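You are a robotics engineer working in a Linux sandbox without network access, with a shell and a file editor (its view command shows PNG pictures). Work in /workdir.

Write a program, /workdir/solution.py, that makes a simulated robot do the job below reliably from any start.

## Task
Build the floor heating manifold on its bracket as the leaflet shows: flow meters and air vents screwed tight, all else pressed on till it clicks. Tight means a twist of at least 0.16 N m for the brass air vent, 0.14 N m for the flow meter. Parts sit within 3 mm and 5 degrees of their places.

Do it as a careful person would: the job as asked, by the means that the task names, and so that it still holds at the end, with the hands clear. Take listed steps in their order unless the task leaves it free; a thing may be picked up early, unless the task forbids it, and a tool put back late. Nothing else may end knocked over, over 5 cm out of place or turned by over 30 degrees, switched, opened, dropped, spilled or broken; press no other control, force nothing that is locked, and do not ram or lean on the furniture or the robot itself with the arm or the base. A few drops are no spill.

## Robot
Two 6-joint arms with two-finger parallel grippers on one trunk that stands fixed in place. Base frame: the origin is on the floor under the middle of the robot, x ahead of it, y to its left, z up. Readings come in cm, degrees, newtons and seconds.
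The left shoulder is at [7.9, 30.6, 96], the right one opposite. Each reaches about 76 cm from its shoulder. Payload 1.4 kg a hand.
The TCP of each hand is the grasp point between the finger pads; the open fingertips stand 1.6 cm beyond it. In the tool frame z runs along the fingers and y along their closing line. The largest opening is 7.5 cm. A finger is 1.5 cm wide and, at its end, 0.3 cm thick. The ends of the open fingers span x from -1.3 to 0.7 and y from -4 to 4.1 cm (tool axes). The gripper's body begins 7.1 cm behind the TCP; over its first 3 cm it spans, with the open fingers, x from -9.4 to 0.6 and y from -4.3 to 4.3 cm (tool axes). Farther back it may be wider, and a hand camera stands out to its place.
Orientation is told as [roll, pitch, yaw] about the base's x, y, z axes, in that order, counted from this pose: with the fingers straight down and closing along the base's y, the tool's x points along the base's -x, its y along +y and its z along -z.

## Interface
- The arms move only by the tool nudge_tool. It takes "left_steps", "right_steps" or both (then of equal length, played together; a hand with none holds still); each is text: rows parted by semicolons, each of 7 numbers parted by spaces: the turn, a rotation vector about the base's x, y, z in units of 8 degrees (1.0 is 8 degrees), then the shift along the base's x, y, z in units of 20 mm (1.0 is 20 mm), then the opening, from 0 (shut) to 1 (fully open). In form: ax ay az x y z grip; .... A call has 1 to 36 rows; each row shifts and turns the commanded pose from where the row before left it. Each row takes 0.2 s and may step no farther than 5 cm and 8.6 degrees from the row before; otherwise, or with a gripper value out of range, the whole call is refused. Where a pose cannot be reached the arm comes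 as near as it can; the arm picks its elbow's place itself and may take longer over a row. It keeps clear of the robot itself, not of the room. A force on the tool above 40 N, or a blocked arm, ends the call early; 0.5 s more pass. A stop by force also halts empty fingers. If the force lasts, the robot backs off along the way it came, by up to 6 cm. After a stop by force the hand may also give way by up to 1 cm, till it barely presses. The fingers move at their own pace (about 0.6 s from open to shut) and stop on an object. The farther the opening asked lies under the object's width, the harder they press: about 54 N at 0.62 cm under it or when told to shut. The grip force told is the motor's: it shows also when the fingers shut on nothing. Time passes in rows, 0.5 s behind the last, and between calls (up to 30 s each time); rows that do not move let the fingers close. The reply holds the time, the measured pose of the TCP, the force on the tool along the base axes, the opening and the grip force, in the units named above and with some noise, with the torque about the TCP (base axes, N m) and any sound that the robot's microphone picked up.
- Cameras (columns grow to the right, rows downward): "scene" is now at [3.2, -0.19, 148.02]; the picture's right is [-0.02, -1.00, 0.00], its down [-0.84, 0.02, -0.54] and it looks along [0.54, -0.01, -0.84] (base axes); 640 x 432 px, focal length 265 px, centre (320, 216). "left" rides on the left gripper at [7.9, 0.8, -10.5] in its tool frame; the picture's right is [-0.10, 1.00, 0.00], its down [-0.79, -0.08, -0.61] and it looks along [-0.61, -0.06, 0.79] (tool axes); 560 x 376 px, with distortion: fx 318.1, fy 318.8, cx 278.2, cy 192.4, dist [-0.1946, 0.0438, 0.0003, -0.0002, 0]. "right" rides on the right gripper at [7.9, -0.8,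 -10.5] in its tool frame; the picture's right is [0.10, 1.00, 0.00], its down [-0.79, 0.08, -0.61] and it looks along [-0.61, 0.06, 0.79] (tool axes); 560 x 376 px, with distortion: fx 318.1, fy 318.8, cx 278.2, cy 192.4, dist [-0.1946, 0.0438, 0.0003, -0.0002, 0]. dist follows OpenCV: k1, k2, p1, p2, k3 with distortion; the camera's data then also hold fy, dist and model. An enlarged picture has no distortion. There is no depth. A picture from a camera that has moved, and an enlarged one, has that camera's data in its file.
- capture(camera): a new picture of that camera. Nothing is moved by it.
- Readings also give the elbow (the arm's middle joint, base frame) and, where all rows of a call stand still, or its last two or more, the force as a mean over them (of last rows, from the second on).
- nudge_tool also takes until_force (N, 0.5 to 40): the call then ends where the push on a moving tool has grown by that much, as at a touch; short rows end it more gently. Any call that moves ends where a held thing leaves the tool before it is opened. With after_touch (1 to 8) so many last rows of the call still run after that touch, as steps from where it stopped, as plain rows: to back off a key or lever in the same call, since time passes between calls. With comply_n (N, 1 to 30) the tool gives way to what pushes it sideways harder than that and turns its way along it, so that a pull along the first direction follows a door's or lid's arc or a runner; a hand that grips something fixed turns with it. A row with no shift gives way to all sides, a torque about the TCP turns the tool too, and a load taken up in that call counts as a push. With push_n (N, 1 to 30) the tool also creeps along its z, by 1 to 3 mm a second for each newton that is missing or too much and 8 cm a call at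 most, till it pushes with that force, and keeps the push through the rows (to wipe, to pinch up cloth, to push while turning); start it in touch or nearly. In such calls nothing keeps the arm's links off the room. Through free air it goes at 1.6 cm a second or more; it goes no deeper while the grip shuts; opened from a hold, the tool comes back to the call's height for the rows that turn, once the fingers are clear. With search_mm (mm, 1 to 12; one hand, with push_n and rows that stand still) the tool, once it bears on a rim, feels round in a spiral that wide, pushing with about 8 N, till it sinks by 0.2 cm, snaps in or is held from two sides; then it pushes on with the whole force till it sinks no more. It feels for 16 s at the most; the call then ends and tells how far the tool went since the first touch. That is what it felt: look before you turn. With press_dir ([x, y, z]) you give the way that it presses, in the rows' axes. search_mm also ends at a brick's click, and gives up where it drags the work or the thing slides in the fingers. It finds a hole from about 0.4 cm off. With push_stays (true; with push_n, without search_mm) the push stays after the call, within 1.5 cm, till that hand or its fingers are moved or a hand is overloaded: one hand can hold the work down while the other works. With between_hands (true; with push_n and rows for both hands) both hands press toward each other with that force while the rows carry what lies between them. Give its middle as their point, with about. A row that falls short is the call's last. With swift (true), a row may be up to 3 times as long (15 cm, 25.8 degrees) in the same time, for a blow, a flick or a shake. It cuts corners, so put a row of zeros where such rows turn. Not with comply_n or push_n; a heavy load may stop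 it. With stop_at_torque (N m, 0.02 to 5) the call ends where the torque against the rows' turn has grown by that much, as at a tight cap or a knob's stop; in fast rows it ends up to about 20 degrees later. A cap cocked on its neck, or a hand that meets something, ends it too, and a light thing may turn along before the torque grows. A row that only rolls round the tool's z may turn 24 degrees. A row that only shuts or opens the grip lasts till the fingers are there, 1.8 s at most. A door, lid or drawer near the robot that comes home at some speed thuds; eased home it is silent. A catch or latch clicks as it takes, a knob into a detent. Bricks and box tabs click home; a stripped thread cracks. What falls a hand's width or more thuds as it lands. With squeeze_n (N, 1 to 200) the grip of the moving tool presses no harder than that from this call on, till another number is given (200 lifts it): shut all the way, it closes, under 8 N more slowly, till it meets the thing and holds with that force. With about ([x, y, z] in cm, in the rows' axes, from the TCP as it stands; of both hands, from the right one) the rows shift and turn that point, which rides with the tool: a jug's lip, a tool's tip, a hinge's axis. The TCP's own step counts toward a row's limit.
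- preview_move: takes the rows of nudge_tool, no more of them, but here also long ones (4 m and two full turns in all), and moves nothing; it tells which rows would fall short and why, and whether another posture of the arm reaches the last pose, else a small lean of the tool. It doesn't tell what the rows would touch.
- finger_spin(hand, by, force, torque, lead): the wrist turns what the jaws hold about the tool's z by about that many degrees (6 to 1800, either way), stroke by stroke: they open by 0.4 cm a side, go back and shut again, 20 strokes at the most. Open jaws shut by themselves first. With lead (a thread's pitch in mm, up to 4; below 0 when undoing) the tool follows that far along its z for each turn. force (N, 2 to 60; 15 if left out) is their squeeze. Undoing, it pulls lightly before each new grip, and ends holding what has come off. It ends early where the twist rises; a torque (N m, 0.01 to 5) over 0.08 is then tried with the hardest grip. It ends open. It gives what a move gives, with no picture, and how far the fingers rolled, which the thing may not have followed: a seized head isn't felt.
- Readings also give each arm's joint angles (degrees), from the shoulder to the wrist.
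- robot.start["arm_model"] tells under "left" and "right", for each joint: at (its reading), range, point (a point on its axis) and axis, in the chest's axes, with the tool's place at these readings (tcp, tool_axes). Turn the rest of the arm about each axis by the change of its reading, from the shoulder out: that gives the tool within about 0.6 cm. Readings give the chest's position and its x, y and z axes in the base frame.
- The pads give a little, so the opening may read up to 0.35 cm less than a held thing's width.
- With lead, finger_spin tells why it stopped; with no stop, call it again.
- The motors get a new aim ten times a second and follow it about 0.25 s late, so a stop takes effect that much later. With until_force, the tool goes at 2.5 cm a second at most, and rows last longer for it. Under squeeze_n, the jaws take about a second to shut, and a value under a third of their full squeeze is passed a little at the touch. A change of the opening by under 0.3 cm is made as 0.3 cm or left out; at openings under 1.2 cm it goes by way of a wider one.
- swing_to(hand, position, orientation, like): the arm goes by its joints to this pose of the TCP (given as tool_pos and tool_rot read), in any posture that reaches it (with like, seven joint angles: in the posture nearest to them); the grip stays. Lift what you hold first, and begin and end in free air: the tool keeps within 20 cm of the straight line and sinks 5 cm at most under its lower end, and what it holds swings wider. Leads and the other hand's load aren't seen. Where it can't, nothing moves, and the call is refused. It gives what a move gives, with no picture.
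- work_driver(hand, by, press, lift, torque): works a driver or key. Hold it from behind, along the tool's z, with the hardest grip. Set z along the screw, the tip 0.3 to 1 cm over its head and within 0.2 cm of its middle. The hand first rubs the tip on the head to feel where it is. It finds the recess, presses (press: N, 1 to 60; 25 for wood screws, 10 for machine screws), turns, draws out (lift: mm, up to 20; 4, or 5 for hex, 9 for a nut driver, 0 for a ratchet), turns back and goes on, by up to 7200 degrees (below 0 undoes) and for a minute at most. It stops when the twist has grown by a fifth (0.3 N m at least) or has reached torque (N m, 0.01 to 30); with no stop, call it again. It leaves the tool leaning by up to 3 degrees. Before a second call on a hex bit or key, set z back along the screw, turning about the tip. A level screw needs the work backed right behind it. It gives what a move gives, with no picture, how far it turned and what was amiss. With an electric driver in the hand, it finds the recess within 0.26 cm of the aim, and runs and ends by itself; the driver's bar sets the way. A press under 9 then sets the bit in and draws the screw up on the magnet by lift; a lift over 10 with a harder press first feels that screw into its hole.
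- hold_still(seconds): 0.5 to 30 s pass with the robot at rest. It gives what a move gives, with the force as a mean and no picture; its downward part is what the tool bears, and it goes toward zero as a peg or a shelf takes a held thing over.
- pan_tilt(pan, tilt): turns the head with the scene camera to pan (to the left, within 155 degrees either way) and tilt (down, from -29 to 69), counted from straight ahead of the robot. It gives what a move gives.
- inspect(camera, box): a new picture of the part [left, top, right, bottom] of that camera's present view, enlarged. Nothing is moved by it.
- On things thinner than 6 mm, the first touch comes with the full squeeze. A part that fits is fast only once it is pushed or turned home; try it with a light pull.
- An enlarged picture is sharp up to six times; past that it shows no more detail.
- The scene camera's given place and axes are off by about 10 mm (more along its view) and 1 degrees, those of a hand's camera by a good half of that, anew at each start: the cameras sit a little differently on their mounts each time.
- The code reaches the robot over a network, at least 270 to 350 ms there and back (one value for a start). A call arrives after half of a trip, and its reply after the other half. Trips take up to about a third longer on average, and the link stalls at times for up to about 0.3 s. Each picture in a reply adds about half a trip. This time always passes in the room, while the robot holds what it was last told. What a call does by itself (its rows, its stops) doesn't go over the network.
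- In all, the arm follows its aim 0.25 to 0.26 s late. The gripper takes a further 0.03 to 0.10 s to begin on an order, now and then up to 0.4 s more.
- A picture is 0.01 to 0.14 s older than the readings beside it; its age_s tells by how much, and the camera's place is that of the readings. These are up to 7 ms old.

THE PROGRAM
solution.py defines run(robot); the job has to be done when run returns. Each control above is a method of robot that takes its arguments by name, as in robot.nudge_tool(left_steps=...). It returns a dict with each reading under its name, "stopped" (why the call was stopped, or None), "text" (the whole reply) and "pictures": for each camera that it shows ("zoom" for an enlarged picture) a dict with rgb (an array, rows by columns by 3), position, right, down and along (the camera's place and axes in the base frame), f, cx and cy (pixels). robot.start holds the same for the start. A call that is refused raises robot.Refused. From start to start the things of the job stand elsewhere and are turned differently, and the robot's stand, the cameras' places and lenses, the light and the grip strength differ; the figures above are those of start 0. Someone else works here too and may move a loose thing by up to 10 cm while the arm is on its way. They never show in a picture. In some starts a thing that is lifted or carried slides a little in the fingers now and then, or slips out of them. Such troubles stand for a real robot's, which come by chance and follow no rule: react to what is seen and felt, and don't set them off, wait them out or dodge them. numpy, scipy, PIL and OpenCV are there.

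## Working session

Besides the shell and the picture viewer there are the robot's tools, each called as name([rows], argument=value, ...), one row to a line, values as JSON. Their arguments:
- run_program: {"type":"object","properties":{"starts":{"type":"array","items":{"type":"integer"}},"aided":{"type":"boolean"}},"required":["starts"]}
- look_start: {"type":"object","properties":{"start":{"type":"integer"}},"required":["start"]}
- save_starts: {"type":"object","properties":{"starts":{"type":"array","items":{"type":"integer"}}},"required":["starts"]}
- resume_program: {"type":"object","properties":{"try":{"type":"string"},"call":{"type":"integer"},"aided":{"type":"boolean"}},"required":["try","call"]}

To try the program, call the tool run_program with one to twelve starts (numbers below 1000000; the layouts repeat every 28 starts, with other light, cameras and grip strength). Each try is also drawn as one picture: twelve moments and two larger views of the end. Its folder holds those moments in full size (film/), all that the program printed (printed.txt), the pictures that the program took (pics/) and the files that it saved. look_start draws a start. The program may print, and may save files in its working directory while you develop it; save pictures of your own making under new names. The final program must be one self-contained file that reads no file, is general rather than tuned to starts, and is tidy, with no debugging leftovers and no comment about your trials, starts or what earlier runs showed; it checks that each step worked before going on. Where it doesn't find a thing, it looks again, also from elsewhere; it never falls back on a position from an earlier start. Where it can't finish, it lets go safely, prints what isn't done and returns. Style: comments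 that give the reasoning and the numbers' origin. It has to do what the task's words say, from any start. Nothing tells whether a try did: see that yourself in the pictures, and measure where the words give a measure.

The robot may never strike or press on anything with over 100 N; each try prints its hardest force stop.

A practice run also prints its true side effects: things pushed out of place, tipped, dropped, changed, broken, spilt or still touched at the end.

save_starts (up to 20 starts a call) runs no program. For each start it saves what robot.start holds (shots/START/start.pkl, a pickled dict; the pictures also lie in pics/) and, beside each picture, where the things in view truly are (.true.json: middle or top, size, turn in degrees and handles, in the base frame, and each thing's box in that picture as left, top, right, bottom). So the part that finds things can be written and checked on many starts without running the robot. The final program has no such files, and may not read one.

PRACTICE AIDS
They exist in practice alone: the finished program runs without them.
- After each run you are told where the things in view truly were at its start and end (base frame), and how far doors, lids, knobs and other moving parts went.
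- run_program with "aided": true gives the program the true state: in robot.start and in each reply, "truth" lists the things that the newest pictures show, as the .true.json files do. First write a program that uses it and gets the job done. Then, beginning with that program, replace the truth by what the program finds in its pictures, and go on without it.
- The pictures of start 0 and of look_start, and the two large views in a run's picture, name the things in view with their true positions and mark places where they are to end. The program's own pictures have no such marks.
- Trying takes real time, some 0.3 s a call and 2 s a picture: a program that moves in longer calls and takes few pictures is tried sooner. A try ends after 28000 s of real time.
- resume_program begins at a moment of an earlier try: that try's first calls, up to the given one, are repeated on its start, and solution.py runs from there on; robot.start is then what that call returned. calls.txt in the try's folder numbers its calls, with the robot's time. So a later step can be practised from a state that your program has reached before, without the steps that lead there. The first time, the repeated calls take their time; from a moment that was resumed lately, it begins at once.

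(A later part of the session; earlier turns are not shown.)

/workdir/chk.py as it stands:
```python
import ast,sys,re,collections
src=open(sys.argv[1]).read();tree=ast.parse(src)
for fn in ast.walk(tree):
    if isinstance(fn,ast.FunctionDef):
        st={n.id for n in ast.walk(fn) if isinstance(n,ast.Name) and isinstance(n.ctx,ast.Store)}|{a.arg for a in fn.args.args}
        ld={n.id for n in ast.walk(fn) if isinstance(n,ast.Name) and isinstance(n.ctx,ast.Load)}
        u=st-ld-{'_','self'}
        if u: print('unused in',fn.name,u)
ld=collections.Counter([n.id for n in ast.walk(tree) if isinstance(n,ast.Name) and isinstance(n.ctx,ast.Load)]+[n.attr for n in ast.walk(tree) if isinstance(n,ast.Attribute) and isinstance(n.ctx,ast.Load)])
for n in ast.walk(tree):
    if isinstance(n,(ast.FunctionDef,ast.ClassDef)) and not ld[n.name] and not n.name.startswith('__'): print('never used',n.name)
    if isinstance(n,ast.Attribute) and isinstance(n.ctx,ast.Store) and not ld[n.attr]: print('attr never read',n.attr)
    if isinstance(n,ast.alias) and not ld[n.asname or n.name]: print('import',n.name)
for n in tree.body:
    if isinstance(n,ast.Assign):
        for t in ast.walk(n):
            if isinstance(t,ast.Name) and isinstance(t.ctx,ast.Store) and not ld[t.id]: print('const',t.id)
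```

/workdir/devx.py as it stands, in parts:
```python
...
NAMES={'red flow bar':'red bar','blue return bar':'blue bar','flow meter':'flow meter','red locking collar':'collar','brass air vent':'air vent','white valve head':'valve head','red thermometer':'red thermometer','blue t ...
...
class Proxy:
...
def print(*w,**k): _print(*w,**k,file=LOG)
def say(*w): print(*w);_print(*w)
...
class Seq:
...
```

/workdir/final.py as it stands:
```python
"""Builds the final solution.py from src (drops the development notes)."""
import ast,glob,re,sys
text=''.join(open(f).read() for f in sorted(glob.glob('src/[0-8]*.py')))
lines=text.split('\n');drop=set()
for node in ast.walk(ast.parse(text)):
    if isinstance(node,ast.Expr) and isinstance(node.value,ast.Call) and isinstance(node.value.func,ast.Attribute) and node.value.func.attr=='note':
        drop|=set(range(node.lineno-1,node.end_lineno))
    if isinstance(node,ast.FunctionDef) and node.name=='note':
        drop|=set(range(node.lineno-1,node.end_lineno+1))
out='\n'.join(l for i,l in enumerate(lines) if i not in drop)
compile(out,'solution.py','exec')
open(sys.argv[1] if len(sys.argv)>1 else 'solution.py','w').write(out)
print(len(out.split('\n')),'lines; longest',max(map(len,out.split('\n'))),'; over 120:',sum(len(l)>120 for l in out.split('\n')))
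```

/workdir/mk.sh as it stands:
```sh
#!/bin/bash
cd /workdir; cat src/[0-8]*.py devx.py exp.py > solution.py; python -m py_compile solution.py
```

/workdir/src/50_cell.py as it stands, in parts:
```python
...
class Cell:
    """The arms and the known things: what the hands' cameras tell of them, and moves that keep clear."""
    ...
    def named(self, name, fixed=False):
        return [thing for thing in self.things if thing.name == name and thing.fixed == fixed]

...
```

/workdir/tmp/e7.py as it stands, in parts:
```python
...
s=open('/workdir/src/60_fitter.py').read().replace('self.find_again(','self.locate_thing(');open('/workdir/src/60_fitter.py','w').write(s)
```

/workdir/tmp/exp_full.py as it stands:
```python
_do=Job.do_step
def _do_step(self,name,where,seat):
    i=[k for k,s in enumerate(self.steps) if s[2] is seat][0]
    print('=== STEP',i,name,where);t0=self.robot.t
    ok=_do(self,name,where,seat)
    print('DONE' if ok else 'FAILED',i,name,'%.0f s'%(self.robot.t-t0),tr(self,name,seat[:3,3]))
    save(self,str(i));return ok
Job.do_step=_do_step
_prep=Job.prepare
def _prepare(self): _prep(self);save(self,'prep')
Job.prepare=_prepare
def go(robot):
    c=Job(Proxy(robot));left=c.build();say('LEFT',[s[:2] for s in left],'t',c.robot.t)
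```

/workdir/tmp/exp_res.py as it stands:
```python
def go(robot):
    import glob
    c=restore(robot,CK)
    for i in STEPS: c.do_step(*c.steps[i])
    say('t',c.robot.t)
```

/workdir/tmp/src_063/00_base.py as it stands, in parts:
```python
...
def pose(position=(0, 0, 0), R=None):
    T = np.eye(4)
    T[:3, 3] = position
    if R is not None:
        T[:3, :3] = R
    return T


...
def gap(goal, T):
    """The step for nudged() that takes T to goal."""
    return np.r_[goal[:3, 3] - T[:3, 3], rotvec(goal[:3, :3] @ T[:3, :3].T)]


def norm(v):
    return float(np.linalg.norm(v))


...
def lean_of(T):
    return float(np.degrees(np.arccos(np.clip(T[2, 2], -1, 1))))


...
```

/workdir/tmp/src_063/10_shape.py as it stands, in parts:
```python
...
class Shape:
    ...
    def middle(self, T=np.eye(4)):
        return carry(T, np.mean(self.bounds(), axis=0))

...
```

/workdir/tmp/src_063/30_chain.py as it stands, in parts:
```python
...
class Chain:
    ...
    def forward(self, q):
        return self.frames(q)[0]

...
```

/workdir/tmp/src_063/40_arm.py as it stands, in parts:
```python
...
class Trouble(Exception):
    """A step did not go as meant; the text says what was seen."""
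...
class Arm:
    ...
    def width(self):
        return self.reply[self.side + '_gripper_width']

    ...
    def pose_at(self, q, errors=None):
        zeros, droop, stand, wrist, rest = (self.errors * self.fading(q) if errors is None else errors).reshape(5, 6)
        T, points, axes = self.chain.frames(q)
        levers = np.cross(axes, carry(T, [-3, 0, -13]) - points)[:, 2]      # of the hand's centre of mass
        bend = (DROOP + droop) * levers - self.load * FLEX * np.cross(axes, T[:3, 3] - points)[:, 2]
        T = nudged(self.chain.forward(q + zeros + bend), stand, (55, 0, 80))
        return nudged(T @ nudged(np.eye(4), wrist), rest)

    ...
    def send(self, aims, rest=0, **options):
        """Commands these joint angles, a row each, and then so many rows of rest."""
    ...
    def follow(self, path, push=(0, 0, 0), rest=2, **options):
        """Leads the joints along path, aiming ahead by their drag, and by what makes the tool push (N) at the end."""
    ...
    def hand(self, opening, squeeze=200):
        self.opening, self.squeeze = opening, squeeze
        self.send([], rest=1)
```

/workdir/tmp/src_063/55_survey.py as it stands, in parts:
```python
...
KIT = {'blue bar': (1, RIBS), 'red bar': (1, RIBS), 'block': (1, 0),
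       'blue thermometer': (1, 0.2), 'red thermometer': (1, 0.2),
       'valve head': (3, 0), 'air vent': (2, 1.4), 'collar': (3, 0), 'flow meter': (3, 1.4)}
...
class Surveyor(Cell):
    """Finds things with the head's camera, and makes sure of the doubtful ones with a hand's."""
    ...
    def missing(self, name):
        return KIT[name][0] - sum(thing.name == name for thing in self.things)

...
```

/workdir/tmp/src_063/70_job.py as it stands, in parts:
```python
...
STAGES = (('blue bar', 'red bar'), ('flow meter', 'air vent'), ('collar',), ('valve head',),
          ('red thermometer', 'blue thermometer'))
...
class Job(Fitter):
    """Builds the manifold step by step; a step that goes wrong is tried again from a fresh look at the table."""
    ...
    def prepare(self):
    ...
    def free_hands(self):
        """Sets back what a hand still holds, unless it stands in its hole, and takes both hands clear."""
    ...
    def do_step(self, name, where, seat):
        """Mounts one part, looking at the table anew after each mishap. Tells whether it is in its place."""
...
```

```bash
cd /workdir; cat tmp/exp_inject.py; cat sm.sh; cat res.sh
```

```text
RNG=[None];ARMED=[False];SEEN=set();RATE=0.3
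_travel=Cell.travel
def _travel2(self,arm,goal,rest=3):
    if ARMED[0] and arm.held:
        ARMED[0]=False;emulate_drop(self,arm,goal,RNG[0],RNG[0].choice([0,15,30]))
    _travel(self,arm,goal,rest)
Cell.travel=_travel2
_survey=Surveyor.survey
def _survey2(self,wanted=None):
    _survey(self,wanted)
    if wanted:
        print('   TRUTH',wanted,[(t['centre'],t['tilt']) for t in self.robot.truth if NAMES.get(t['name'])==wanted],'KNOWN',[(t.middle(),round(lean_of(t.pose))) for t in self.named(wanted) if not t.level],'missing',[n for n in KIT if self.missing(n)])
Surveyor.survey=_survey2
_do2=Job.do_step
def _do_step2(self,name,where,seat):
    if (name,where) not in SEEN: SEEN.add((name,where));ARMED[0]=RNG[0].random()<RATE
    return _do2(self,name,where,seat)
Job.do_step=_do_step2
def go(robot):
    c=Job(Proxy(robot));c.prepare();RNG[0]=np.random.default_rng(int(abs(c.things[-1].pose[0,3])*1000))
    left=c.steps
    for stage in STAGES:
        for name in stage*ROUNDS:
            for step in [s for s in left if s[0]==name]:
                if name=='collar' and any(s[0]=='flow meter' and s[1].split()[0]==step[1].split()[0] for s in left): continue
                if not c.do_step(*step): break
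                left=[o for o in left if o is not step]
        if any('bar' in s[0] for s in left): break
    c.free_hands();say('LEFT',[s[:2] for s in left],'t',c.robot.t)
#!/bin/bash
# sm.sh run  -> troubles and failed steps of all starts of a run
for d in /workdir/runs/$1_start*; do echo "## $(basename $d) $(grep -c ^DONE $d/log.txt) done"; grep -vE '^\[[0-9]+ [0-9]+\]|^CHECK|^DONE|PRESS|TRUTH|^=== |SAID \[.heard|torque grew|^ +\[[01]\., |^LEFT|SAID \[.hardest|SAID.*left the tool' $d/log.txt | uniq -c | sed -E 's/; the commanded pose is now the measured one//; s/^ +1 //' | cut -c1-${2:-170}; done
res () 
{ 
    ( cat tmp/exp_full.py tmp/exp_res.py;
    echo "CK='$1';STEPS=$2" ) > exp.py;
    ./mk.sh
}
res "$@"
```

```bash
cd /workdir; cat > tmp/exp_inject2.py <<'E'
RNG=[None];ARMED=[False];SEEN=set();RATE={'collar':.6,'valve head':.6,'red thermometer':.7,'blue thermometer':.7}
def drop_at(c,arm,path,rng):
    aims=[];send=arm.send;arm.send=lambda a,*x,**k:aims.extend(a);arm.follow(path);del arm.send
    n=len(aims);k=int(rng.integers(0,n));aims=aims[:k+3];w=min(arm.width()+1.5,7.5)
    T=arm.chain.forward(arm.aim);ops=[]
    for i,a in enumerate(aims):
        st=gap(arm.chain.forward(a),T);T=arm.chain.forward(a);ops+=[0 if i<k else w]*(int(max(norm(st[:3])/4.9,norm(st[3:])/8.5))+1)
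    P=(arm.pose_at(aims[k])@arm.hold)[:3,3]-c.things[0].pose[:3,3]
    print('EMULATED DROP',arm.held.name,k,n,P)
    arm.opening=Seq(ops+[w]*9);arm.goal=aims[-1]-arm.bias
    try: arm.send(aims,rest=3)
    except Trouble as t: pass
    arm.load=0.0;arm.opening=w
    arm.hand(0,arm.squeeze)
    raise Trouble('%s arm stopped: the held thing left the tool (emulated)'%arm.side)
_travel=Cell.travel;CELL=[None]
def _travel2(self,arm,goal,rest=3):
    if ARMED[0] and arm.held:
        ARMED[0]=False;arm.move=lambda path,rest=2:drop_at(self,arm,path,RNG[0])
        try: _travel(self,arm,goal,rest)
        finally: del arm.move
    _travel(self,arm,goal,rest)
Cell.travel=_travel2
_survey=Surveyor.survey
def _survey2(self,wanted=None):
    _survey(self,wanted)
    if wanted:
        B=self.things[0].pose[:3,3]
        print('   TRUTH',wanted,[(np.round(t['centre']-B,1).tolist(),t['tilt']) for t in self.robot.truth if NAMES.get(t['name'])==wanted],'KNOWN',[(t.middle()-B,round(lean_of(t.pose))) for t in self.named(wanted) if not t.level],'missing',[n for n in KIT if self.missing(n)])
Surveyor.survey=_survey2
_do2=Job.do_step
def _do_step2(self,name,where,seat):
    if (name,where) not in SEEN: SEEN.add((name,where));ARMED[0]=RNG[0].random()<RATE.get(name,0)
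    return _do2(self,name,where,seat)
Job.do_step=_do_step2
def go(robot):
    c=Job(Proxy(robot));c.prepare();RNG[0]=np.random.default_rng(int(abs(c.things[-1].pose[0,3])*1000))
    left=c.steps
    for stage in STAGES:
        for name in stage:
            for step in [s for s in left if s[0]==name]:
                if name=='collar' and any(s[0]=='flow meter' and s[1].split()[0]==step[1].split()[0] for s in left): continue
                if not c.do_step(*step): break
                left=[o for o in left if o is not step]
        if any('bar' in s[0] for s in left): break
    c.free_hands();say('LEFT',[s[:2] for s in left],'t',c.robot.t)
E
cat tmp/exp_full.py tmp/exp_inject2.py > exp.py; ./mk.sh
```

```text
(no output)
```

run_program(starts=[141,142,143,144,145,146,147,148], aided=true)

```text
start 141: the program ran to its end; ended at 2194 s after 938 calls; force stops 0; side effects: none; picture: runs/064_start141/film.png
truly, at the start (base frame, cm): red flow bar middle [53.3, 22.6, 78.3], turned 10.0 degrees; blue return bar middle [54.7, 14.7, 78.3], turned 10.0 degrees; flow meter middle [65.4, -30.2, 78.6], turned -86.0 degrees; flow meter middle [65.8, -36.1, 78.6], turned -86.0 degrees; flow meter middle [66.2, -42.1, 78.6], turned -86.0 degrees; red locking collar middle [40.6, 3.2, 74.9], turned -101.0 degrees; red locking collar middle [42.8, -4.1, 74.9], turned -114.0 degrees; red locking collar middle [42.6, -11.0, 74.9], turned -109.0 degrees; brass air vent middle [59.4, -30.6, 78.3], turned -86.0 degrees; brass air vent middle [60.2, -42.5, 78.3], turned -86.0 degrees; white valve head middle [42.2, -22.3, 76.7], turned -60.0 degrees; white valve head middle [43.1, -33.1, 76.7], turned -110.0 degrees; white valve head middle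 [43.5, -40.4, 76.7], turned -86.0 degrees; red thermometer middle [52.9, -31.0, 75.8], turned -86.0 degrees; blue thermometer middle [53.7, -43.0, 75.8], turned -86.0 degrees; bar rest middle [54.7, 18.8, 75.3], turned -80.0 degrees
truly, at the end (base frame, cm): red flow bar middle [62.5, -5.8, 84.3], turned -90.0 degrees; blue return bar middle [52.5, -5.8, 80.3], turned -90.0 degrees; flow meter middle [62.5, -1.0, 89.0], turned -62.0 degrees; flow meter middle [62.5, -6.5, 89.0], turned -31.0 degrees; flow meter middle [62.5, -12.0, 89.0], turned -34.0 degrees; red locking collar middle [62.5, -12.0, 87.9], turned -93.0 degrees; red locking collar middle [62.5, -1.0, 87.9], turned -137.0 degrees; red locking collar middle [62.5, -6.5, 87.9], turned -86.0 degrees; brass air vent middle [62.5, -18.3, 88.7], turned -28.0 degrees; brass air vent middle [52.5, -18.3, 84.7], turned -86.0 degrees; white valve head middle [52.5, -1.0, 84.9], turned -23.0 degrees; white valve head middle [52.4, -6.5, 84.9], turned -59.0 degrees; white valve head middle [52.5, -12.0, 84.8], turned 128.0 degrees; red thermometer middle [62.5, 5.3, 87.5], turned -71.0 degrees; blue thermometer middle [52.5, 5.3, 83.5], turned -161.0 degrees; bar rest middle [54.7, 18.8, 75.3], turned -80.0 degrees
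LEFT [] t 2194.0

start 142: the program ran to its end; ended at 2483 s after 1007 calls; force stops 0; side effects: heat head on the floor; picture: runs/064_start142/film.png
truly, at the start (base frame, cm): red flow bar middle [48.6, 31.2, 78.3], turned -3.0 degrees; blue return bar middle [48.2, 23.2, 78.3], turned -3.0 degrees; flow meter middle [67.2, -21.6, 78.6], turned -91.0 degrees; flow meter middle [67.1, -27.6, 78.6], turned -91.0 degrees; flow meter middle [67.0, -33.6, 78.6], turned -91.0 degrees; red locking collar middle [42.3, 12.3, 74.9], turned -120.0 degrees; red locking collar middle [43.1, 4.8, 74.9], turned -106.0 degrees; red locking collar middle [42.4, -11.0, 74.9], turned -99.0 degrees; brass air vent middle [61.2, -21.5, 78.3], turned -91.0 degrees; brass air vent middle [61.0, -33.5, 78.3], turned -91.0 degrees; white valve head middle [45.7, -22.6, 76.7], turned -112.0 degrees; white valve head middle [45.4, -29.5, 76.7], turned -112.0 degrees; white valve head middle [42.9, -38.0, 76.7], turned -79.0 degrees; red thermometer middle [54.7, -21.4, 75.8], turned -91.0 degrees; blue thermometer middle [54.5, -33.4, 75.8], turned -91.0 degrees; bar rest middle [49.1, 27.2, 75.3], turned -93.0 degrees
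truly, at the end (base frame, cm): red flow bar middle [62.5, -0.8, 84.3], turned -90.0 degrees; blue return bar middle [52.5, -0.8, 80.3], turned -90.0 degrees; flow meter middle [62.5, -1.5, 89.0], turned -66.0 degrees; flow meter middle [62.5, 4.0, 89.0], turned -44.0 degrees; flow meter middle [62.5, -7.0, 89.0], turned -71.0 degrees; red locking collar middle [41.1, -0.2, 74.9], turned -149.0 degrees; red locking collar middle [40.1, -5.5, 74.9], turned -144.0 degrees; red locking collar middle [42.4, -11.0, 74.9], turned -99.0 degrees; brass air vent middle [62.5, -13.3, 88.7], turned -92.0 degrees; brass air vent middle [52.4, -13.3, 84.7], turned -97.0 degrees; white valve head middle [52.5, -1.5, 84.9], turned 146.0 degrees; white valve head middle [52.5, 4.0, 84.8], turned -60.0 degrees; white valve head middle [39.4, -37.9, 2.0], turned -89.0 degrees; red thermometer middle [62.5, 10.3, 87.5], turned 142.0 degrees; blue thermometer middle [52.6, 10.3, 83.5], turned 124.0 degrees; bar rest middle [49.1, 27.2, 75.3], turned -93.0 degrees
LEFT [('collar', 'left meter'), ('collar', 'middle meter'), ('collar', 'right meter'), ('valve head', 'right boss')] t 2483.2

start 143: the program ran to its end; ended at 2457 s after 1049 calls; force stops 0; side effects: none; picture: runs/064_start143/film.png
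truly, at the start (base frame, cm): red flow bar middle [51.9, 24.3, 78.3], turned 2.0 degrees; blue return bar middle [52.2, 16.3, 78.3], turned 2.0 degrees; flow meter middle [59.1, -31.5, 78.6], turned -75.0 degrees; flow meter middle [60.7, -37.3, 78.6], turned -75.0 degrees; flow meter middle [62.2, -43.0, 78.6], turned -75.0 degrees; red locking collar middle [40.1, 1.6, 74.9], turned -99.0 degrees; red locking collar middle [40.2, -7.5, 74.9], turned -72.0 degrees; red locking collar middle [39.7, -15.8, 74.9], turned -67.0 degrees; brass air vent middle [53.3, -33.0, 78.3], turned -75.0 degrees; brass air vent middle [56.4, -44.6, 78.3], turned -75.0 degrees; white valve head middle [35.7, -22.1, 76.7], turned -92.0 degrees; white valve head middle [38.9, -29.1, 76.7], turned -70.0 degrees; white valve head middle [36.6, -39.1, 76.7], turned -72.0 degrees; red thermometer middle [47.0, -34.7, 75.8], turned -75.0 degrees; blue thermometer middle [50.2, -46.3, 75.8], turned -75.0 degrees; bar rest middle [52.8, 20.4, 75.3], turned -88.0 degrees
truly, at the end (base frame, cm): red flow bar middle [57.5, -5.8, 84.3], turned -90.0 degrees; blue return bar middle [47.5, -5.8, 80.3], turned -90.0 degrees; flow meter middle [57.5, -1.0, 89.0], turned -49.0 degrees; flow meter middle [57.5, -6.5, 89.0], turned -16.0 degrees; flow meter middle [57.5, -12.0, 89.0], turned -14.0 degrees; red locking collar middle [57.5, -1.0, 87.9], turned -129.0 degrees; red locking collar middle [57.5, -12.0, 87.9], turned -105.0 degrees; red locking collar middle [57.5, -6.5, 87.9], turned -30.0 degrees; brass air vent middle [57.6, -18.3, 88.7], turned -61.0 degrees; brass air vent middle [47.5, -18.3, 84.7], turned -91.0 degrees; white valve head middle [47.5, -1.0, 84.8], turned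 -41.0 degrees; white valve head middle [47.5, -6.5, 84.8], turned -19.0 degrees; white valve head middle [47.5, -12.0, 84.8], turned -73.0 degrees; red thermometer middle [57.4, 5.3, 87.5], turned -53.0 degrees; blue thermometer middle [47.5, 5.3, 83.5], turned -54.0 degrees; drilled parts block middle [54.6, -38.9, 75.1], turned -75.0 degrees
LEFT [] t 2456.4

start 144: the program ran to its end; ended at 2451 s after 1037 calls; force stops 0; side effects: none; picture: runs/064_start144/film.png
truly, at the start (base frame, cm): red flow bar middle [48.6, 28.8, 78.3], turned 6.0 degrees; blue return bar middle [49.4, 20.8, 78.3], turned 6.0 degrees; flow meter middle [67.7, -27.3, 78.6], turned -90.0 degrees; flow meter middle [67.7, -33.3, 78.6], turned -90.0 degrees; flow meter middle [67.7, -39.3, 78.6], turned -90.0 degrees; red locking collar middle [42.6, 9.0, 74.9], turned -102.0 degrees; red locking collar middle [43.3, 0.9, 74.9], turned -68.0 degrees; red locking collar middle [43.5, -10.5, 74.9], turned -61.0 degrees; brass air vent middle [61.7, -27.3, 78.3], turned -90.0 degrees; brass air vent middle [61.7, -39.3, 78.3], turned -90.0 degrees; white valve head middle [45.4, -21.1, 76.7], turned -65.0 degrees; white valve head middle [42.7, -28.9, 76.7], turned -96.0 degrees; white valve head middle [46.1, -35.6, 76.7], turned -102.0 degrees; red thermometer middle [55.2, -27.2, 75.8], turned -90.0 degrees; blue thermometer middle [55.2, -39.2, 75.8], turned -90.0 degrees; bar rest middle [49.7, 24.9, 75.3], turned -84.0 degrees
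truly, at the end (base frame, cm): red flow bar middle [62.5, -0.8, 84.3], turned -90.0 degrees; blue return bar middle [52.5, -0.8, 80.3], turned -90.0 degrees; flow meter middle [62.5, -1.5, 89.0], turned -8.0 degrees; flow meter middle [62.5, 4.0, 89.0], turned -39.0 degrees; flow meter middle [62.5, -7.0, 89.0], turned -6.0 degrees; red locking collar middle [62.5, 4.0, 87.9], turned -135.0 degrees; red locking collar middle [62.5, -7.0, 87.9], turned -121.0 degrees; red locking collar middle [62.5, -1.5, 87.9], turned -32.0 degrees; brass air vent middle [62.5, -13.3, 88.7], turned -82.0 degrees; brass air vent middle [52.5, -13.3, 84.7], turned -128.0 degrees; white valve head middle [52.5, 4.0, 84.9], turned -12.0 degrees; white valve head middle [52.5, -1.5, 84.8], turned -54.0 degrees; white valve head middle [52.5, -7.0, 84.8], turned -87.0 degrees; red thermometer middle [62.5, 10.3, 87.5], turned -61.0 degrees; blue thermometer middle [52.5, 10.3, 83.5], turned -153.0 degrees; bar rest middle [49.7, 24.9, 75.3], turned -84.0 degrees
LEFT [] t 2451.2

start 145: the program ran to its end; ended at 2627 s after 1070 calls; force stops 0; side effects: heat head on the floor; picture: runs/064_start145/film.png
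truly, at the start (base frame, cm): red flow bar middle [54.1, 33.0, 78.3], turned -6.0 degrees; blue return bar middle [53.3, 25.0, 78.3], turned -6.0 degrees; flow meter middle [64.8, -25.0, 78.6], turned -81.0 degrees; flow meter middle [65.7, -31.0, 78.6], turned -81.0 degrees; flow meter middle [66.6, -36.9, 78.6], turned -81.0 degrees; red locking collar middle [39.6, 8.2, 74.9], turned -91.0 degrees; red locking collar middle [45.1, -14.2, 74.9], turned -80.0 degrees; red locking collar middle [43.9, -1.6, 74.9], turned -109.0 degrees; brass air vent middle [58.8, -25.9, 78.3], turned -81.0 degrees; brass air vent middle [60.6, -37.8, 78.3], turned -81.0 degrees; white valve head middle [44.4, -21.7, 76.7], turned -109.0 degrees; white valve head middle [42.2, -29.9, 76.7], turned -81.0 degrees; white valve head middle [40.8, -39.0, 76.7], turned -89.0 degrees; red thermometer middle [52.4, -26.9, 75.8], turned -81.0 degrees; blue thermometer middle [54.2, -38.8, 75.8], turned -81.0 degrees
truly, at the end (base frame, cm): red flow bar middle [62.5, -0.8, 84.3], turned -90.0 degrees; blue return bar middle [52.5, -0.8, 80.3], turned -90.0 degrees; flow meter middle [62.5, -1.5, 89.0], turned -58.0 degrees; flow meter middle [62.5, 4.0, 89.0], turned -51.0 degrees; flow meter middle [62.5, -7.0, 89.0], turned -55.0 degrees; red locking collar middle [62.5, -7.0, 87.9], turned -99.0 degrees; red locking collar middle [62.5, -1.5, 87.9], turned -49.0 degrees; red locking collar middle [62.5, 4.0, 87.9], turned -149.0 degrees; brass air vent middle [62.5, -13.3, 88.7], turned -77.0 degrees; brass air vent middle [52.5, -13.3, 84.7], turned -84.0 degrees; white valve head middle [52.5, 4.0, 84.9], turned -58.0 degrees; white valve head middle [52.5, -1.5, 84.8], turned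 0.0 degrees; red thermometer middle [62.5, 10.3, 87.5], turned -127.0 degrees; blue thermometer middle [52.6, 10.3, 83.5], turned -117.0 degrees; bar rest middle [54.5, 28.9, 75.3], turned -96.0 degrees
LEFT [('valve head', 'right boss')] t 2626.9

start 146: the program ran to its end; ended at 2299 s after 985 calls; force stops 0; side effects: none; picture: runs/064_start146/film.png
truly, at the start (base frame, cm): red flow bar middle [55.5, 31.1, 78.3], turned -5.0 degrees; blue return bar middle [54.8, 23.1, 78.3], turned -5.0 degrees; flow meter middle [68.9, -24.3, 78.6], turned -94.0 degrees; flow meter middle [68.5, -30.3, 78.6], turned -94.0 degrees; red locking collar middle [41.7, 4.5, 74.9], turned -114.0 degrees; red locking collar middle [45.9, -1.7, 74.9], turned -81.0 degrees; red locking collar middle [42.1, -12.8, 74.9], turned -69.0 degrees; brass air vent middle [62.9, -23.9, 78.3], turned -94.0 degrees; white valve head middle [41.3, -20.8, 76.7], turned -81.0 degrees; white valve head middle [48.1, -29.2, 76.7], turned -70.0 degrees; white valve head middle [41.3, -39.6, 76.7], turned -79.0 degrees; red thermometer middle [56.5, -23.4, 75.8], turned -94.0 degrees; blue thermometer middle [55.5, -35.3, 75.8], turned -94.0 degrees; bar rest middle [55.9, 27.1, 75.3], turned -95.0 degrees; drilled parts block middle [62.2, -29.8, 75.1], turned -94.0 degrees
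truly, at the end (base frame, cm): red flow bar middle [62.5, -0.8, 84.3], turned -90.0 degrees; blue return bar middle [52.5, -0.8, 80.3], turned -90.0 degrees; flow meter middle [62.5, -1.5, 89.0], turned -54.0 degrees; flow meter middle [62.5, -7.0, 89.0], turned -39.0 degrees; flow meter middle [62.5, 4.0, 89.0], turned -69.0 degrees; red locking collar middle [62.5, -7.0, 87.9], turned -173.0 degrees; red locking collar middle [62.5, 4.0, 87.9], turned -105.0 degrees; red locking collar middle [62.5, -1.5, 87.9], turned -39.0 degrees; brass air vent middle [62.4, -13.3, 88.7], turned -42.0 degrees; brass air vent middle [52.5, -13.3, 84.7], turned -59.0 degrees; white valve head middle [52.5, 4.0, 84.9], turned 149.0 degrees; white valve head middle [52.5, -1.5, 84.8], turned -18.0 degrees; white valve head middle [52.5, -7.0, 84.8], turned -28.0 degrees; red thermometer middle [62.6, 10.3, 87.5], turned -132.0 degrees; blue thermometer middle [52.5, 10.3, 83.5], turned 79.0 degrees; bar rest middle [55.9, 27.1, 75.3], turned -95.0 degrees
LEFT [] t 2298.8

start 147: the program ran to its end; ended at 2740 s after 1077 calls; force stops 0; side effects: heat head on the floor; picture: runs/064_start147/film.png
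truly, at the start (base frame, cm): red flow bar middle [48.5, 21.2, 78.3], turned 4.0 degrees; blue return bar middle [49.0, 13.2, 78.3], turned 4.0 degrees; flow meter middle [66.2, -32.8, 78.6], turned -105.0 degrees; flow meter middle [64.6, -38.6, 78.6], turned -105.0 degrees; flow meter middle [63.1, -44.4, 78.6], turned -105.0 degrees; red locking collar middle [46.2, 1.0, 74.9], turned -59.0 degrees; red locking collar middle [45.6, -7.5, 74.9], turned -102.0 degrees; red locking collar middle [39.5, -3.9, 74.9], turned -86.0 degrees; brass air vent middle [60.4, -31.3, 78.3], turned -105.0 degrees; brass air vent middle [57.3, -42.9, 78.3], turned -105.0 degrees; white valve head middle [43.1, -20.9, 76.7], turned -116.0 degrees; white valve head middle [41.1, -33.7, 76.7], turned -73.0 degrees; white valve head middle [42.4, -40.9, 76.7], turned -87.0 degrees; red thermometer middle [54.1, -29.7, 75.8], turned -105.0 degrees; blue thermometer middle [51.0, -41.3, 75.8], turned -105.0 degrees; bar rest middle [49.5, 17.3, 75.3], turned -86.0 degrees
truly, at the end (base frame, cm): 
LEFT [('valve head', 'right boss'), ('blue thermometer', 'blue bar')] t 2740.1

start 148: the program ran to its end; ended at 2422 s after 1044 calls; force stops 0; side effects: none; picture: runs/064_start148/film.png
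truly, at the start (base frame, cm): red flow bar middle [49.7, 32.8, 78.3], turned 1.0 degrees; blue return bar middle [49.8, 24.8, 78.3], turned 1.0 degrees; flow meter middle [66.3, -24.1, 78.6], turned -96.0 degrees; flow meter middle [65.7, -30.1, 78.6], turned -96.0 degrees; flow meter middle [65.1, -36.1, 78.6], turned -96.0 degrees; red locking collar middle [40.2, 5.5, 74.9], turned -72.0 degrees; red locking collar middle [43.1, -0.6, 74.9], turned -80.0 degrees; red locking collar middle [41.8, -8.6, 74.9], turned -77.0 degrees; brass air vent middle [60.3, -23.5, 78.3], turned -96.0 degrees; brass air vent middle [59.2, -35.5, 78.3], turned -96.0 degrees; white valve head middle [45.3, -19.6, 76.7], turned -119.0 degrees; white valve head middle [42.7, -27.4, 76.7], turned -80.0 degrees; white valve head middle [41.6, -36.7, 76.7], turned -65.0 degrees; red thermometer middle [53.9, -22.9, 75.8], turned -96.0 degrees; blue thermometer middle [52.7, -34.9, 75.8], turned -96.0 degrees; bar rest middle [50.5, 28.8, 75.3], turned -89.0 degrees
truly, at the end (base frame, cm): 
LEFT [('collar', 'right meter')] t 2422.0
```

```bash
cd /workdir; for d in runs/064_start*; do echo "## $d"; grep -vE '^\[[0-9]+ [0-9]+\]|^CHECK|^DONE|PRESS|^=== |SAID \[.heard|torque grew|^ +\[[01]\., |^LEFT|SAID \[.hardest|SAID.*left the tool|\(emulated\)' $d/log.txt | sed -E 's/; the commanded pose is now the measured one//; s/array//g; s/ KNOWN.*missing/ miss/' | uniq -c | sed -E 's/^ +1 //'| cut -c1-190; done
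```

```text
## runs/064_start141
EMULATED DROP collar 13 33 [-7.45 -5.46  5.44]
collar, right meter: the collar has left the fingers
   TRUTH collar [([-8.5, -7.5, 0.9], 0), ([9.3, 4.3, 13.9], 0), ([9.3, -1.2, 13.9], 0)] miss []
EMULATED DROP valve head 20 35 [-7.67 -7.95  3.74]
valve head, right boss: the valve head has left the fingers
   TRUTH valve head [([-0.7, 4.3, 10.9], 1), ([-0.8, -1.2, 10.9], 2), ([-13.1, -12.8, 2.0], 90)] miss []
EMULATED DROP blue thermometer 38 44 [-6.72 11.65 11.98]
blue thermometer, blue bar: the blue thermometer has left the fingers
   TRUTH blue thermometer [([-7.7, 11.0, 1.6], 0)] miss []
## runs/064_start142
EMULATED DROP collar 9 30 [-7.38  5.54  5.38]
collar, left meter: the collar has left the fingers
   TRUTH collar [([-9.6, 14.9, 0.9], 0), ([-7.6, 7.6, 0.9], 0), ([-9.5, -8.4, 0.9], 0)] miss []
collar, left meter: the collar is not where it was
   TRUTH collar [([-9.6, 14.9, 0.9], 0), ([-11.1, -0.2, 0.9], 0), ([-9.5, -8.4, 0.9], 0)] miss []
collar, left meter: left arm stopped in row 18 (left hand): the held thing left the tool
FAILED 7 collar 126 s [42.3, 12.3] t0 z74.0
   TRUTH collar [([-10.1, 3.7, 0.9], 0), ([-11.1, -0.2, 0.9], 0), ([-9.5, -8.4, 0.9], 0)] miss []
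EMULATED DROP valve head 25 28 [-1.2   5.43 11.56]
valve head, left boss: the valve head has left the fingers
   TRUTH valve head [([-7.7, 6.4, 2.0], 90), ([-6.5, -26.9, 2.7], 0), ([-9.0, -35.4, 2.7], 0)] miss []
EMULATED DROP valve head 1 35 [ -9.04 -36.9    3.77]
valve head, middle boss: the valve head has left the fingers
   TRUTH valve head [([-7.7, 6.4, 2.0], 90), ([0.6, 6.6, 10.8], 1), ([-12.5, -35.3, -72.0], 90)] miss ['valve head']
valve head, right boss: no valve head is in sight
   TRUTH valve head [([0.6, 1.1, 10.9], 1), ([0.6, 6.6, 10.8], 1), ([-12.5, -35.3, -72.0], 90)] miss []
valve head, right boss: no hand can bring the valve head to its place
   TRUTH valve head [([0.6, 1.1, 10.9], 1), ([0.6, 6.6, 10.8], 1), ([-12.5, -35.3, -72.0], 90)] miss []
valve head, right boss: no hand can bring the valve head to its place
FAILED 12 valve head 209 s [52.5, -1.5] t1 z82.1
   TRUTH valve head [([0.6, 1.1, 10.9], 1), ([0.6, 6.6, 10.8], 1), ([-12.5, -35.3, -72.0], 90)] miss []
EMULATED DROP red thermometer 23 36 [-7.62  9.39  5.38]
red thermometer, red bar: the red thermometer has left the fingers
   TRUTH red thermometer [([-6.9, 11.9, 2.0], 90)] miss ['valve head']
EMULATED DROP blue thermometer 6 43 [ -7.58 -31.89   4.51]
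blue thermometer, blue bar: the blue thermometer has left the fingers
   TRUTH blue thermometer [([-8.4, -30.4, 2.0], 90)] miss ['valve head']
## runs/064_start143
EMULATED DROP collar 21 25 [ 7.39  0.2  19.89]
collar, middle meter: the collar has left the fingers
   TRUTH collar [([8.9, 6.7, 13.9], 0), ([0.7, 18.6, 1.5], 26), ([-8.9, -8.1, 0.9], 0)] miss []
EMULATED DROP collar 10 56 [ 1.99 16.76 22.25]
collar, right meter: the collar has left the fingers
   TRUTH collar [([8.9, 6.7, 13.9], 0), ([6.9, 42.5, 0.9], 180), ([8.9, 1.2, 13.9], 0)] miss []
collar, right meter: the collar does not go in
   TRUTH collar [] miss []
## runs/064_start144
EMULATED DROP collar 17 26 [-3.73  5.17 19.67]
collar, left meter: the collar has left the fingers
   TRUTH collar [] miss []
collar, right meter: the collar is not where it was
   TRUTH collar [] miss []
EMULATED DROP collar 17 51 [-6.74 23.86  5.76]
collar, right meter: the collar has left the fingers
   TRUTH collar [([10.4, 3.4, 13.9], 0), ([-6.2, 19.7, 1.5], 180), ([10.4, -2.1, 13.9], 0)] miss []
EMULATED DROP valve head 3 30 [ -7.47 -26.59   3.95]
valve head, middle boss: the valve head has left the fingers
   TRUTH valve head [([0.3, 3.3, 10.9], 2), ([-1.9, -29.0, 3.0], 60), ([-6.0, -36.2, 2.7], 0)] miss []
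EMULATED DROP blue thermometer 39 46 [-7.58 11.77 12.8 ]
blue thermometer, blue bar: the blue thermometer has left the fingers
   TRUTH blue thermometer [([-13.1, 11.7, 2.0], 90)] miss []
## runs/064_start145
EMULATED DROP collar 7 29 [-7.51  5.47  5.22]
collar, left meter: the collar has left the fingers
   TRUTH collar [([-15.2, 8.9, 0.9], 0), ([-9.7, -13.5, 0.9], 0), ([-9.3, 7.9, 0.9], 0)] miss []
EMULATED DROP valve head 20 30 [-7.51  0.24  7.19]
valve head, middle boss: the valve head has left the fingers
   TRUTH valve head [([-2.3, 4.7, 10.9], 2), ([-12.2, -7.3, 2.0], 90), ([-14.0, -38.3, 2.7], 0)] miss []
valve head, right boss: left arm stays 1.1 cm off its aim
   TRUTH valve head [([-2.3, 4.7, 10.9], 1), ([-12.2, -7.3, 2.0], 90), ([-2.3, -0.8, 10.8], 1)] miss []
EMULATED DROP valve head 31 52 [ -8.83 -11.97   6.24]
valve head, right boss: the valve head has left the fingers
   TRUTH valve head [([-2.3, 4.7, 10.9], 1), ([-49.6, -36.5, -72.0], 90), ([-2.3, -0.8, 10.8], 1)] miss ['valve head']
valve head, right boss: no valve head is in sight
FAILED 12 valve head 258 s [52.5, -1.5] t1 z82.1
   TRUTH valve head [([-2.3, 4.7, 10.9], 1), ([-49.6, -36.5, -72.0], 90), ([-2.3, -0.8, 10.8], 1)] miss ['valve head']
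EMULATED DROP red thermometer 1 39 [ -0.77 -25.58   4.56]
red thermometer, red bar: the red thermometer has left the fingers
   TRUTH red thermometer [([-2.3, -26.2, 1.8], 0)] miss ['valve head']
EMULATED DROP blue thermometer 22 46 [-7.67 -8.04  3.93]
blue thermometer, blue bar: the blue thermometer has left the fingers
   TRUTH blue thermometer [([-9.7, -10.3, 1.3], 48)] miss ['valve head']
## runs/064_start146
EMULATED DROP collar 21 32 [-1.58 -0.45 19.57]
collar, middle meter: the collar has left the fingers
   TRUTH collar [([-8.9, 8.5, 1.7], 90), ([10.5, 5.4, 13.9], 0), ([-9.9, -11.4, 0.9], 0)] miss []
EMULATED DROP collar 16 22 [-11.91  13.44   4.12]
collar, right meter: the collar has left the fingers
   TRUTH collar [([-11.8, 10.3, 0.9], 0), ([10.5, 5.4, 13.9], 0), ([10.5, -0.1, 13.9], 0)] miss []
EMULATED DROP valve head 7 29 [ -7.21 -13.99   4.44]
valve head, left boss: the valve head has left the fingers
   TRUTH valve head [([-13.3, -12.6, 2.0], 90), ([-3.9, -27.8, 2.7], 0), ([-10.7, -38.2, 2.7], 0)] miss []
EMULATED DROP red thermometer 30 38 [-7.38 11.7  11.67]
red thermometer, red bar: the red thermometer has left the fingers
   TRUTH red thermometer [([-6.6, 12.1, 1.6], 0)] miss []
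EMULATED DROP blue thermometer 4 44 [ -4.17 -34.26   4.81]
blue thermometer, blue bar: the blue thermometer has left the fingers
   TRUTH blue thermometer [([-4.4, -34.3, 2.0], 90)] miss []
## runs/064_start147
EMULATED DROP collar 6 25 [-7.34  5.76  8.26]
collar, left meter: the collar has left the fingers
   TRUTH collar [] miss []
EMULATED DROP collar 16 28 [-7.6   0.17 20.36]
collar, middle meter: the collar has left the fingers
   TRUTH collar [] miss []
EMULATED DROP valve head 25 29 [-2.84  5.68 11.69]
valve head, left boss: the valve head has left the fingers
   TRUTH valve head [([-7.6, -3.9, 2.6], 76), ([-11.9, -26.1, 2.7], 0), ([-10.6, -33.3, 2.7], 0)] miss []
valve head, right boss: right arm stopped in row 12 (right hand): the held thing left the tool
   TRUTH valve head [([-33.9, 32.2, -72.0], 90), ([-0.6, 6.6, 10.9], 2), ([-0.5, 1.1, 10.8], 0)] miss []
valve head, right boss: no hand can bring the valve head to its place
   TRUTH valve head [([-33.9, 32.2, -72.0], 90), ([-0.6, 6.6, 10.9], 2), ([-0.5, 1.1, 10.8], 0)] miss []
valve head, right boss: no hand can bring the valve head to its place
FAILED 12 valve head 284 s [52.5, -6.5] t0 z82.1
   TRUTH valve head [([-33.9, 32.2, -72.0], 90), ([-0.6, 6.6, 10.9], 2), ([-0.5, 1.1, 10.8], 0)] miss ['valve head']
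EMULATED DROP blue thermometer 42 43 [ 0.25 11.98 10.97]
blue thermometer, blue bar: the blue thermometer has left the fingers
   TRUTH blue thermometer [] miss ['valve head']
blue thermometer, blue bar: no hand can bring the blue thermometer to its place
   TRUTH blue thermometer [] miss ['valve head']
blue thermometer, blue bar: no hand can bring the blue thermometer to its place
FAILED 14 blue thermometer 143 s 
## runs/064_start148
EMULATED DROP collar 14 29 [-7.61  5.52 15.82]
collar, left meter: the collar has left the fingers
   TRUTH collar [([-12.7, 7.1, 0.9], 0), ([-7.4, -0.0, 1.7], 90), ([-11.1, -7.0, 0.9], 0)] miss []
EMULATED DROP collar 26 36 [ 2.76  0.18 21.35]
collar, middle meter: the collar has left the fingers
   TRUTH collar [] miss []
collar, right meter: no hand can bring the collar to its place
   TRUTH collar [] miss []
collar, right meter: no hand can bring the collar to its place
   TRUTH collar [] miss []
collar, right meter: no hand can bring the collar to its place
FAILED 9 collar 56 s 
   TRUTH collar [] miss []
EMULATED DROP valve head 15 27 [-7.55  5.56  4.19]
valve head, left boss: the valve head has left the fingers
   TRUTH valve head [] miss []
EMULATED DROP valve head 29 50 [-7.7   0.74  4.53]
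valve head, middle boss: the valve head has left the fingers
   TRUTH valve head [] miss []
EMULATED DROP valve head 24 31 [-7.6  -5.45 12.35]
valve head, right boss: the valve head has left the fingers
   TRUTH valve head [] miss []
EMULATED DROP blue thermometer 33 43 [-7.39 11.86  7.68]
blue thermometer, blue bar: the blue thermometer has left the fingers
   TRUTH blue thermometer [] miss []
```

```bash
cd /workdir; for s in 147 148; do grep -n "examined\|occupant" runs/064_start$s/log.txt | tail -8 | cut -c1-200; grep "TRUTH" runs/064_start$s/log.txt | tail -5 | sed 's/.*KNOWN//' | cut -c1-200; done; ls runs/064_start147/film | head -20; cat pk.py
```

```text
754:[1054 2644] occupant blue thermometer 0.05 [-0.05  0.15  1.85 -0.9  -0.07  0.  ]
757:[1059 2659] examined blue thermometer 0.29 0.69 [59.07  3.06 76.48] 178.76 [(np.float64(0.29), 179), (np.float64(0.17), 147), (np.float64(0.0), 47), (np.float64(0.16), 93), (np.float64(0.12), 93),
760:[1062 2671] examined valve head 0.13 0.4 [ 55.27 -29.51  74.49] 73.52 [(np.float64(0.1), 103), (np.float64(0.13), 74), (np.float64(0.1), 127), (np.float64(0.06), 130), (np.float64(0.06), 89), (np.
763:[1064 2677] examined valve head 0.03 0.24 [ 54.2  -30.24  76.16] 66.13 [(np.float64(0.03), 66), (np.float64(0.03), 110), (np.float64(0.02), 109), (np.float64(0.03), 92), (np.float64(0.03), 55), (n
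776:[1066 2689] occupant blue thermometer 0.09 [-0.07 -0.27  1.8   3.75  0.92 -0.  ]
779:[1071 2704] examined blue thermometer 0.28 0.69 [58.94  3.55 76.7 ] 178.66 [(np.float64(0.28), 179), (np.float64(0.16), 147), (np.float64(0.21), 92), (np.float64(0.2), 95), (np.float64(0.11), 150)
782:[1074 2716] examined valve head 0.04 0.19 [ 53.7  -32.37  74.58] 67.97 [(np.float64(0.03), 66), (np.float64(0.04), 68), (np.float64(0.02), 113), (np.float64(0.03), 99), (np.float64(0.02), 72), (np
785:[1076 2727] examined valve head 0.02 0.2 [33.36 13.72 77.49] 146.24 [(np.float64(0.02), 146), (np.float64(0.01), 106), (np.float64(0.01), 146), (np.float64(0.0), 146), (np.float64(0.0), 73), (np.f
 [(array([  4.56, -22.66,   0.3 ]), 91)] missing []
 [(array([  5.88, -23.21,  -0.58]), 54)] missing []
 [] missing ['valve head']
 [(array([ 6.04, 10.62,  2.89]), 179)] missing ['valve head']
 [(array([ 5.91, 11.11,  2.89]), 179)] missing ['valve head']
538:[849 1951] occupant valve head 0.03 [ 0.17  0.34 -0.18 -0.18 -6.54 -0.  ]
539:[850 1951] occupant valve head 0.05 [-0.16 -0.5  -0.26 -6.3   0.82  0.  ]
542:[855 1967] examined valve head 0.6 0.7 [44.46 -1.07 76.68] 0.31 [(np.float64(0.6), 0), (np.float64(0.6), 0), (np.float64(0.6), 0), (np.float64(0.21), 177), (np.float64(0.19), 175), (np.float64(0.0
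579:[900 2087] occupant valve head 0.04 [-0.11 -0.49  0.31 -2.77  3.64  0.  ]
583:[905 2102] examined collar 0.27 0.49 [62.88 -4.31 76.1 ] 178.06 [(np.float64(0.25), 4), (np.float64(0.23), 126), (np.float64(0.27), 178), (np.float64(0.0), 70), (np.float64(0.17), 106), (np.float6
586:[908 2116] examined valve head 0.65 0.77 [45.74 -7.06 76.68] 0.76 [(np.float64(0.65), 1), (np.float64(0.64), 1), (np.float64(0.17), 177), (np.float64(0.12), 145), (np.float64(0.19), 17), (np.float
661:[1008 2346] occupant blue thermometer 0.0 [-0.14  0.29  0.32 -0.57  2.75  0.  ]
664:[1013 2355] examined blue thermometer 0.75 0.84 [45.35 10.65 75.82] 0.55 [(np.float64(0.73), 1), (np.float64(0.75), 1), (np.float64(0.37), 13), (np.float64(0.41), 10), (np.float64(0.27), 18), (np.
 [(array([11.28, -2.63,  1.74]), 178)] missing []
 [(array([-13.13,   7.68,   2.07]), 88)] missing []
 [(array([-8.43,  0.53,  2.68]), 0)] missing []
 [(array([-7.16, -5.47,  2.7 ]), 1)] missing []
 [(array([-7.55, 12.25,  1.65]), 1)] missing []
00_0s.png
01_87s.png
02_155s.png
03_254s.png
04_396s.png
05_608s.png
06_977s.png
07_1206s.png
08_1494s.png
09_1855s.png
10_2287s.png
11_2740s.png
"""pk.py run_folder cols scale call... : montage of the pictures taken by these calls (hand pictures turned upright)"""
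import sys,glob,re,numpy as np,cv2
from PIL import Image
def picmap(run):
    calls=[int(l.split()[0]) for l in open(f'/workdir/runs/{run}/calls.txt') if re.search(r' (capture|inspect)\b',l)]
    files=[f for f in sorted(glob.glob(f'/workdir/runs/{run}/pics/*.png'),key=lambda f:int(f.split('/')[-1].split('_')[0])) if not f.split('/')[-1].startswith('000')]
    return dict(zip(calls[-len(files):],files))
if __name__=='__main__':
    run,cols,scale=sys.argv[1],int(sys.argv[2]),float(sys.argv[3]);m=picmap(run);ims=[]
    for a in sys.argv[4:]:
        r=run
        if ':' in a: r,a=a.split(':');m=picmap(r)
        f=m[int(a)];im=np.array(Image.open(f).convert('RGB'))
        if 'left' in f or 'right' in f: im=im[::-1,::-1]
        im=cv2.resize(np.clip(im*1.25,0,255).astype(np.uint8),None,fx=scale,fy=scale,interpolation=cv2.INTER_AREA if scale<1 else cv2.INTER_CUBIC)
        cv2.putText(im,a,(4,16),0,.55,(255,255,0),2);ims.append(im)
    h=max(i.shape[0] for i in ims);w=max(i.shape[1] for i in ims)
    M=np.zeros((h*((len(ims)+cols-1)//cols),w*cols,3),np.uint8)
    for k,i in enumerate(ims): M[k//cols*h:k//cols*h+i.shape[0],k%cols*w:k%cols*w+i.shape[1]]=i
    Image.fromarray(M).save('/workdir/tmp/m.png')
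```

```bash
cd /workdir; python final.py; python chk.py solution.py; cp solution.py tmp/solution_065.py; cp -r src tmp/src_065; sed -n '/def route/,/def park/p' solution.py
```

```text
2256 lines; longest 120 ; over 120: 0
never used run
    def route(self, arm, first, goal):
        """Joint angles for rows from first to the goal, which rise as far as is needed to pass 2 cm clear of all."""
        start, end = arm.pose_at(first), arm.within_reach(goal)
        margin = min(2.0, self.clearance(arm, start) - 0.1, self.clearance(arm, goal) - 0.1)
        for height in min(start[2, 3], goal[2, 3]) + np.array([0, 1.5, 3, 4.5, 6, 8, 10, 13, 16, 20]):
            highs = [arm.within_reach(self.raised(arm, T, height)) for T in (start, goal) if T[2, 3] < height]
            stops = [first, *highs, end]
            legs = list(zip(stops, stops[1:]))
            if all(self.clearance(arm, arm.pose_at(q)) > margin for a, b in legs for q in arm.swing(a, b, 1.5)):
                break
        return [q for a, b in legs for q in arm.swing(a, b, 2.5 if arm.held else 4.0)]

    def low_route(self, arm, first, goal):
        """The same for a held part, by a way that stays low in the lane before the bracket and rises only in front of
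        the goal; None if the lane is not clear."""
        start, bracket = arm.pose_at(first), self.named('bracket', fixed=True)[0].pose
        for height in start[2, 3] + np.array([0, 1.5, 3]):
            shifts = [(LANE - (inv(bracket) @ T @ arm.hold)[0, 3], T) for T in (start, goal)]
            corners = [pose(x * bracket[:3, 0] + (height - T[2, 3]) * UP) @ T for x, T in [(0, start), *shifts]]
            legs = list(zip([start] + corners, corners))
            poses = (nudged(a, share * gap(b, a)) for a, b in legs[1:] for share in np.linspace(0, 1, 25))
            if all(ease(arm, T) > 5 and self.clearance(arm, T) > 1.5 for T in poses):
                rows = [q for a, b in legs for q in arm.straight(b, 2.5, a)]
                return rows + self.route(arm, rows[-1], goal)

    def travel(self, arm, goal, rest=3):
        """Goes anywhere. A small part is carried by the lower of two ways: if it slips out high up, it bounces off the
        table. What the arm has aimed off since its last long move may stem from a touch, and is dropped."""
        path = self.route(arm, arm.goal, goal)
        if arm.held and not arm.held.shape.large():
            path = min(path, self.low_route(arm, arm.goal, goal) or path,
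                       key=lambda rows: sum((arm.pose_at(q) @ arm.hold)[2, 3] - TABLE for q in rows))
        arm.bias = arm.sag
        arm.move(path, rest)
        arm.sag = (arm.sag + arm.bias) / 2

    def park(self, arm):
```

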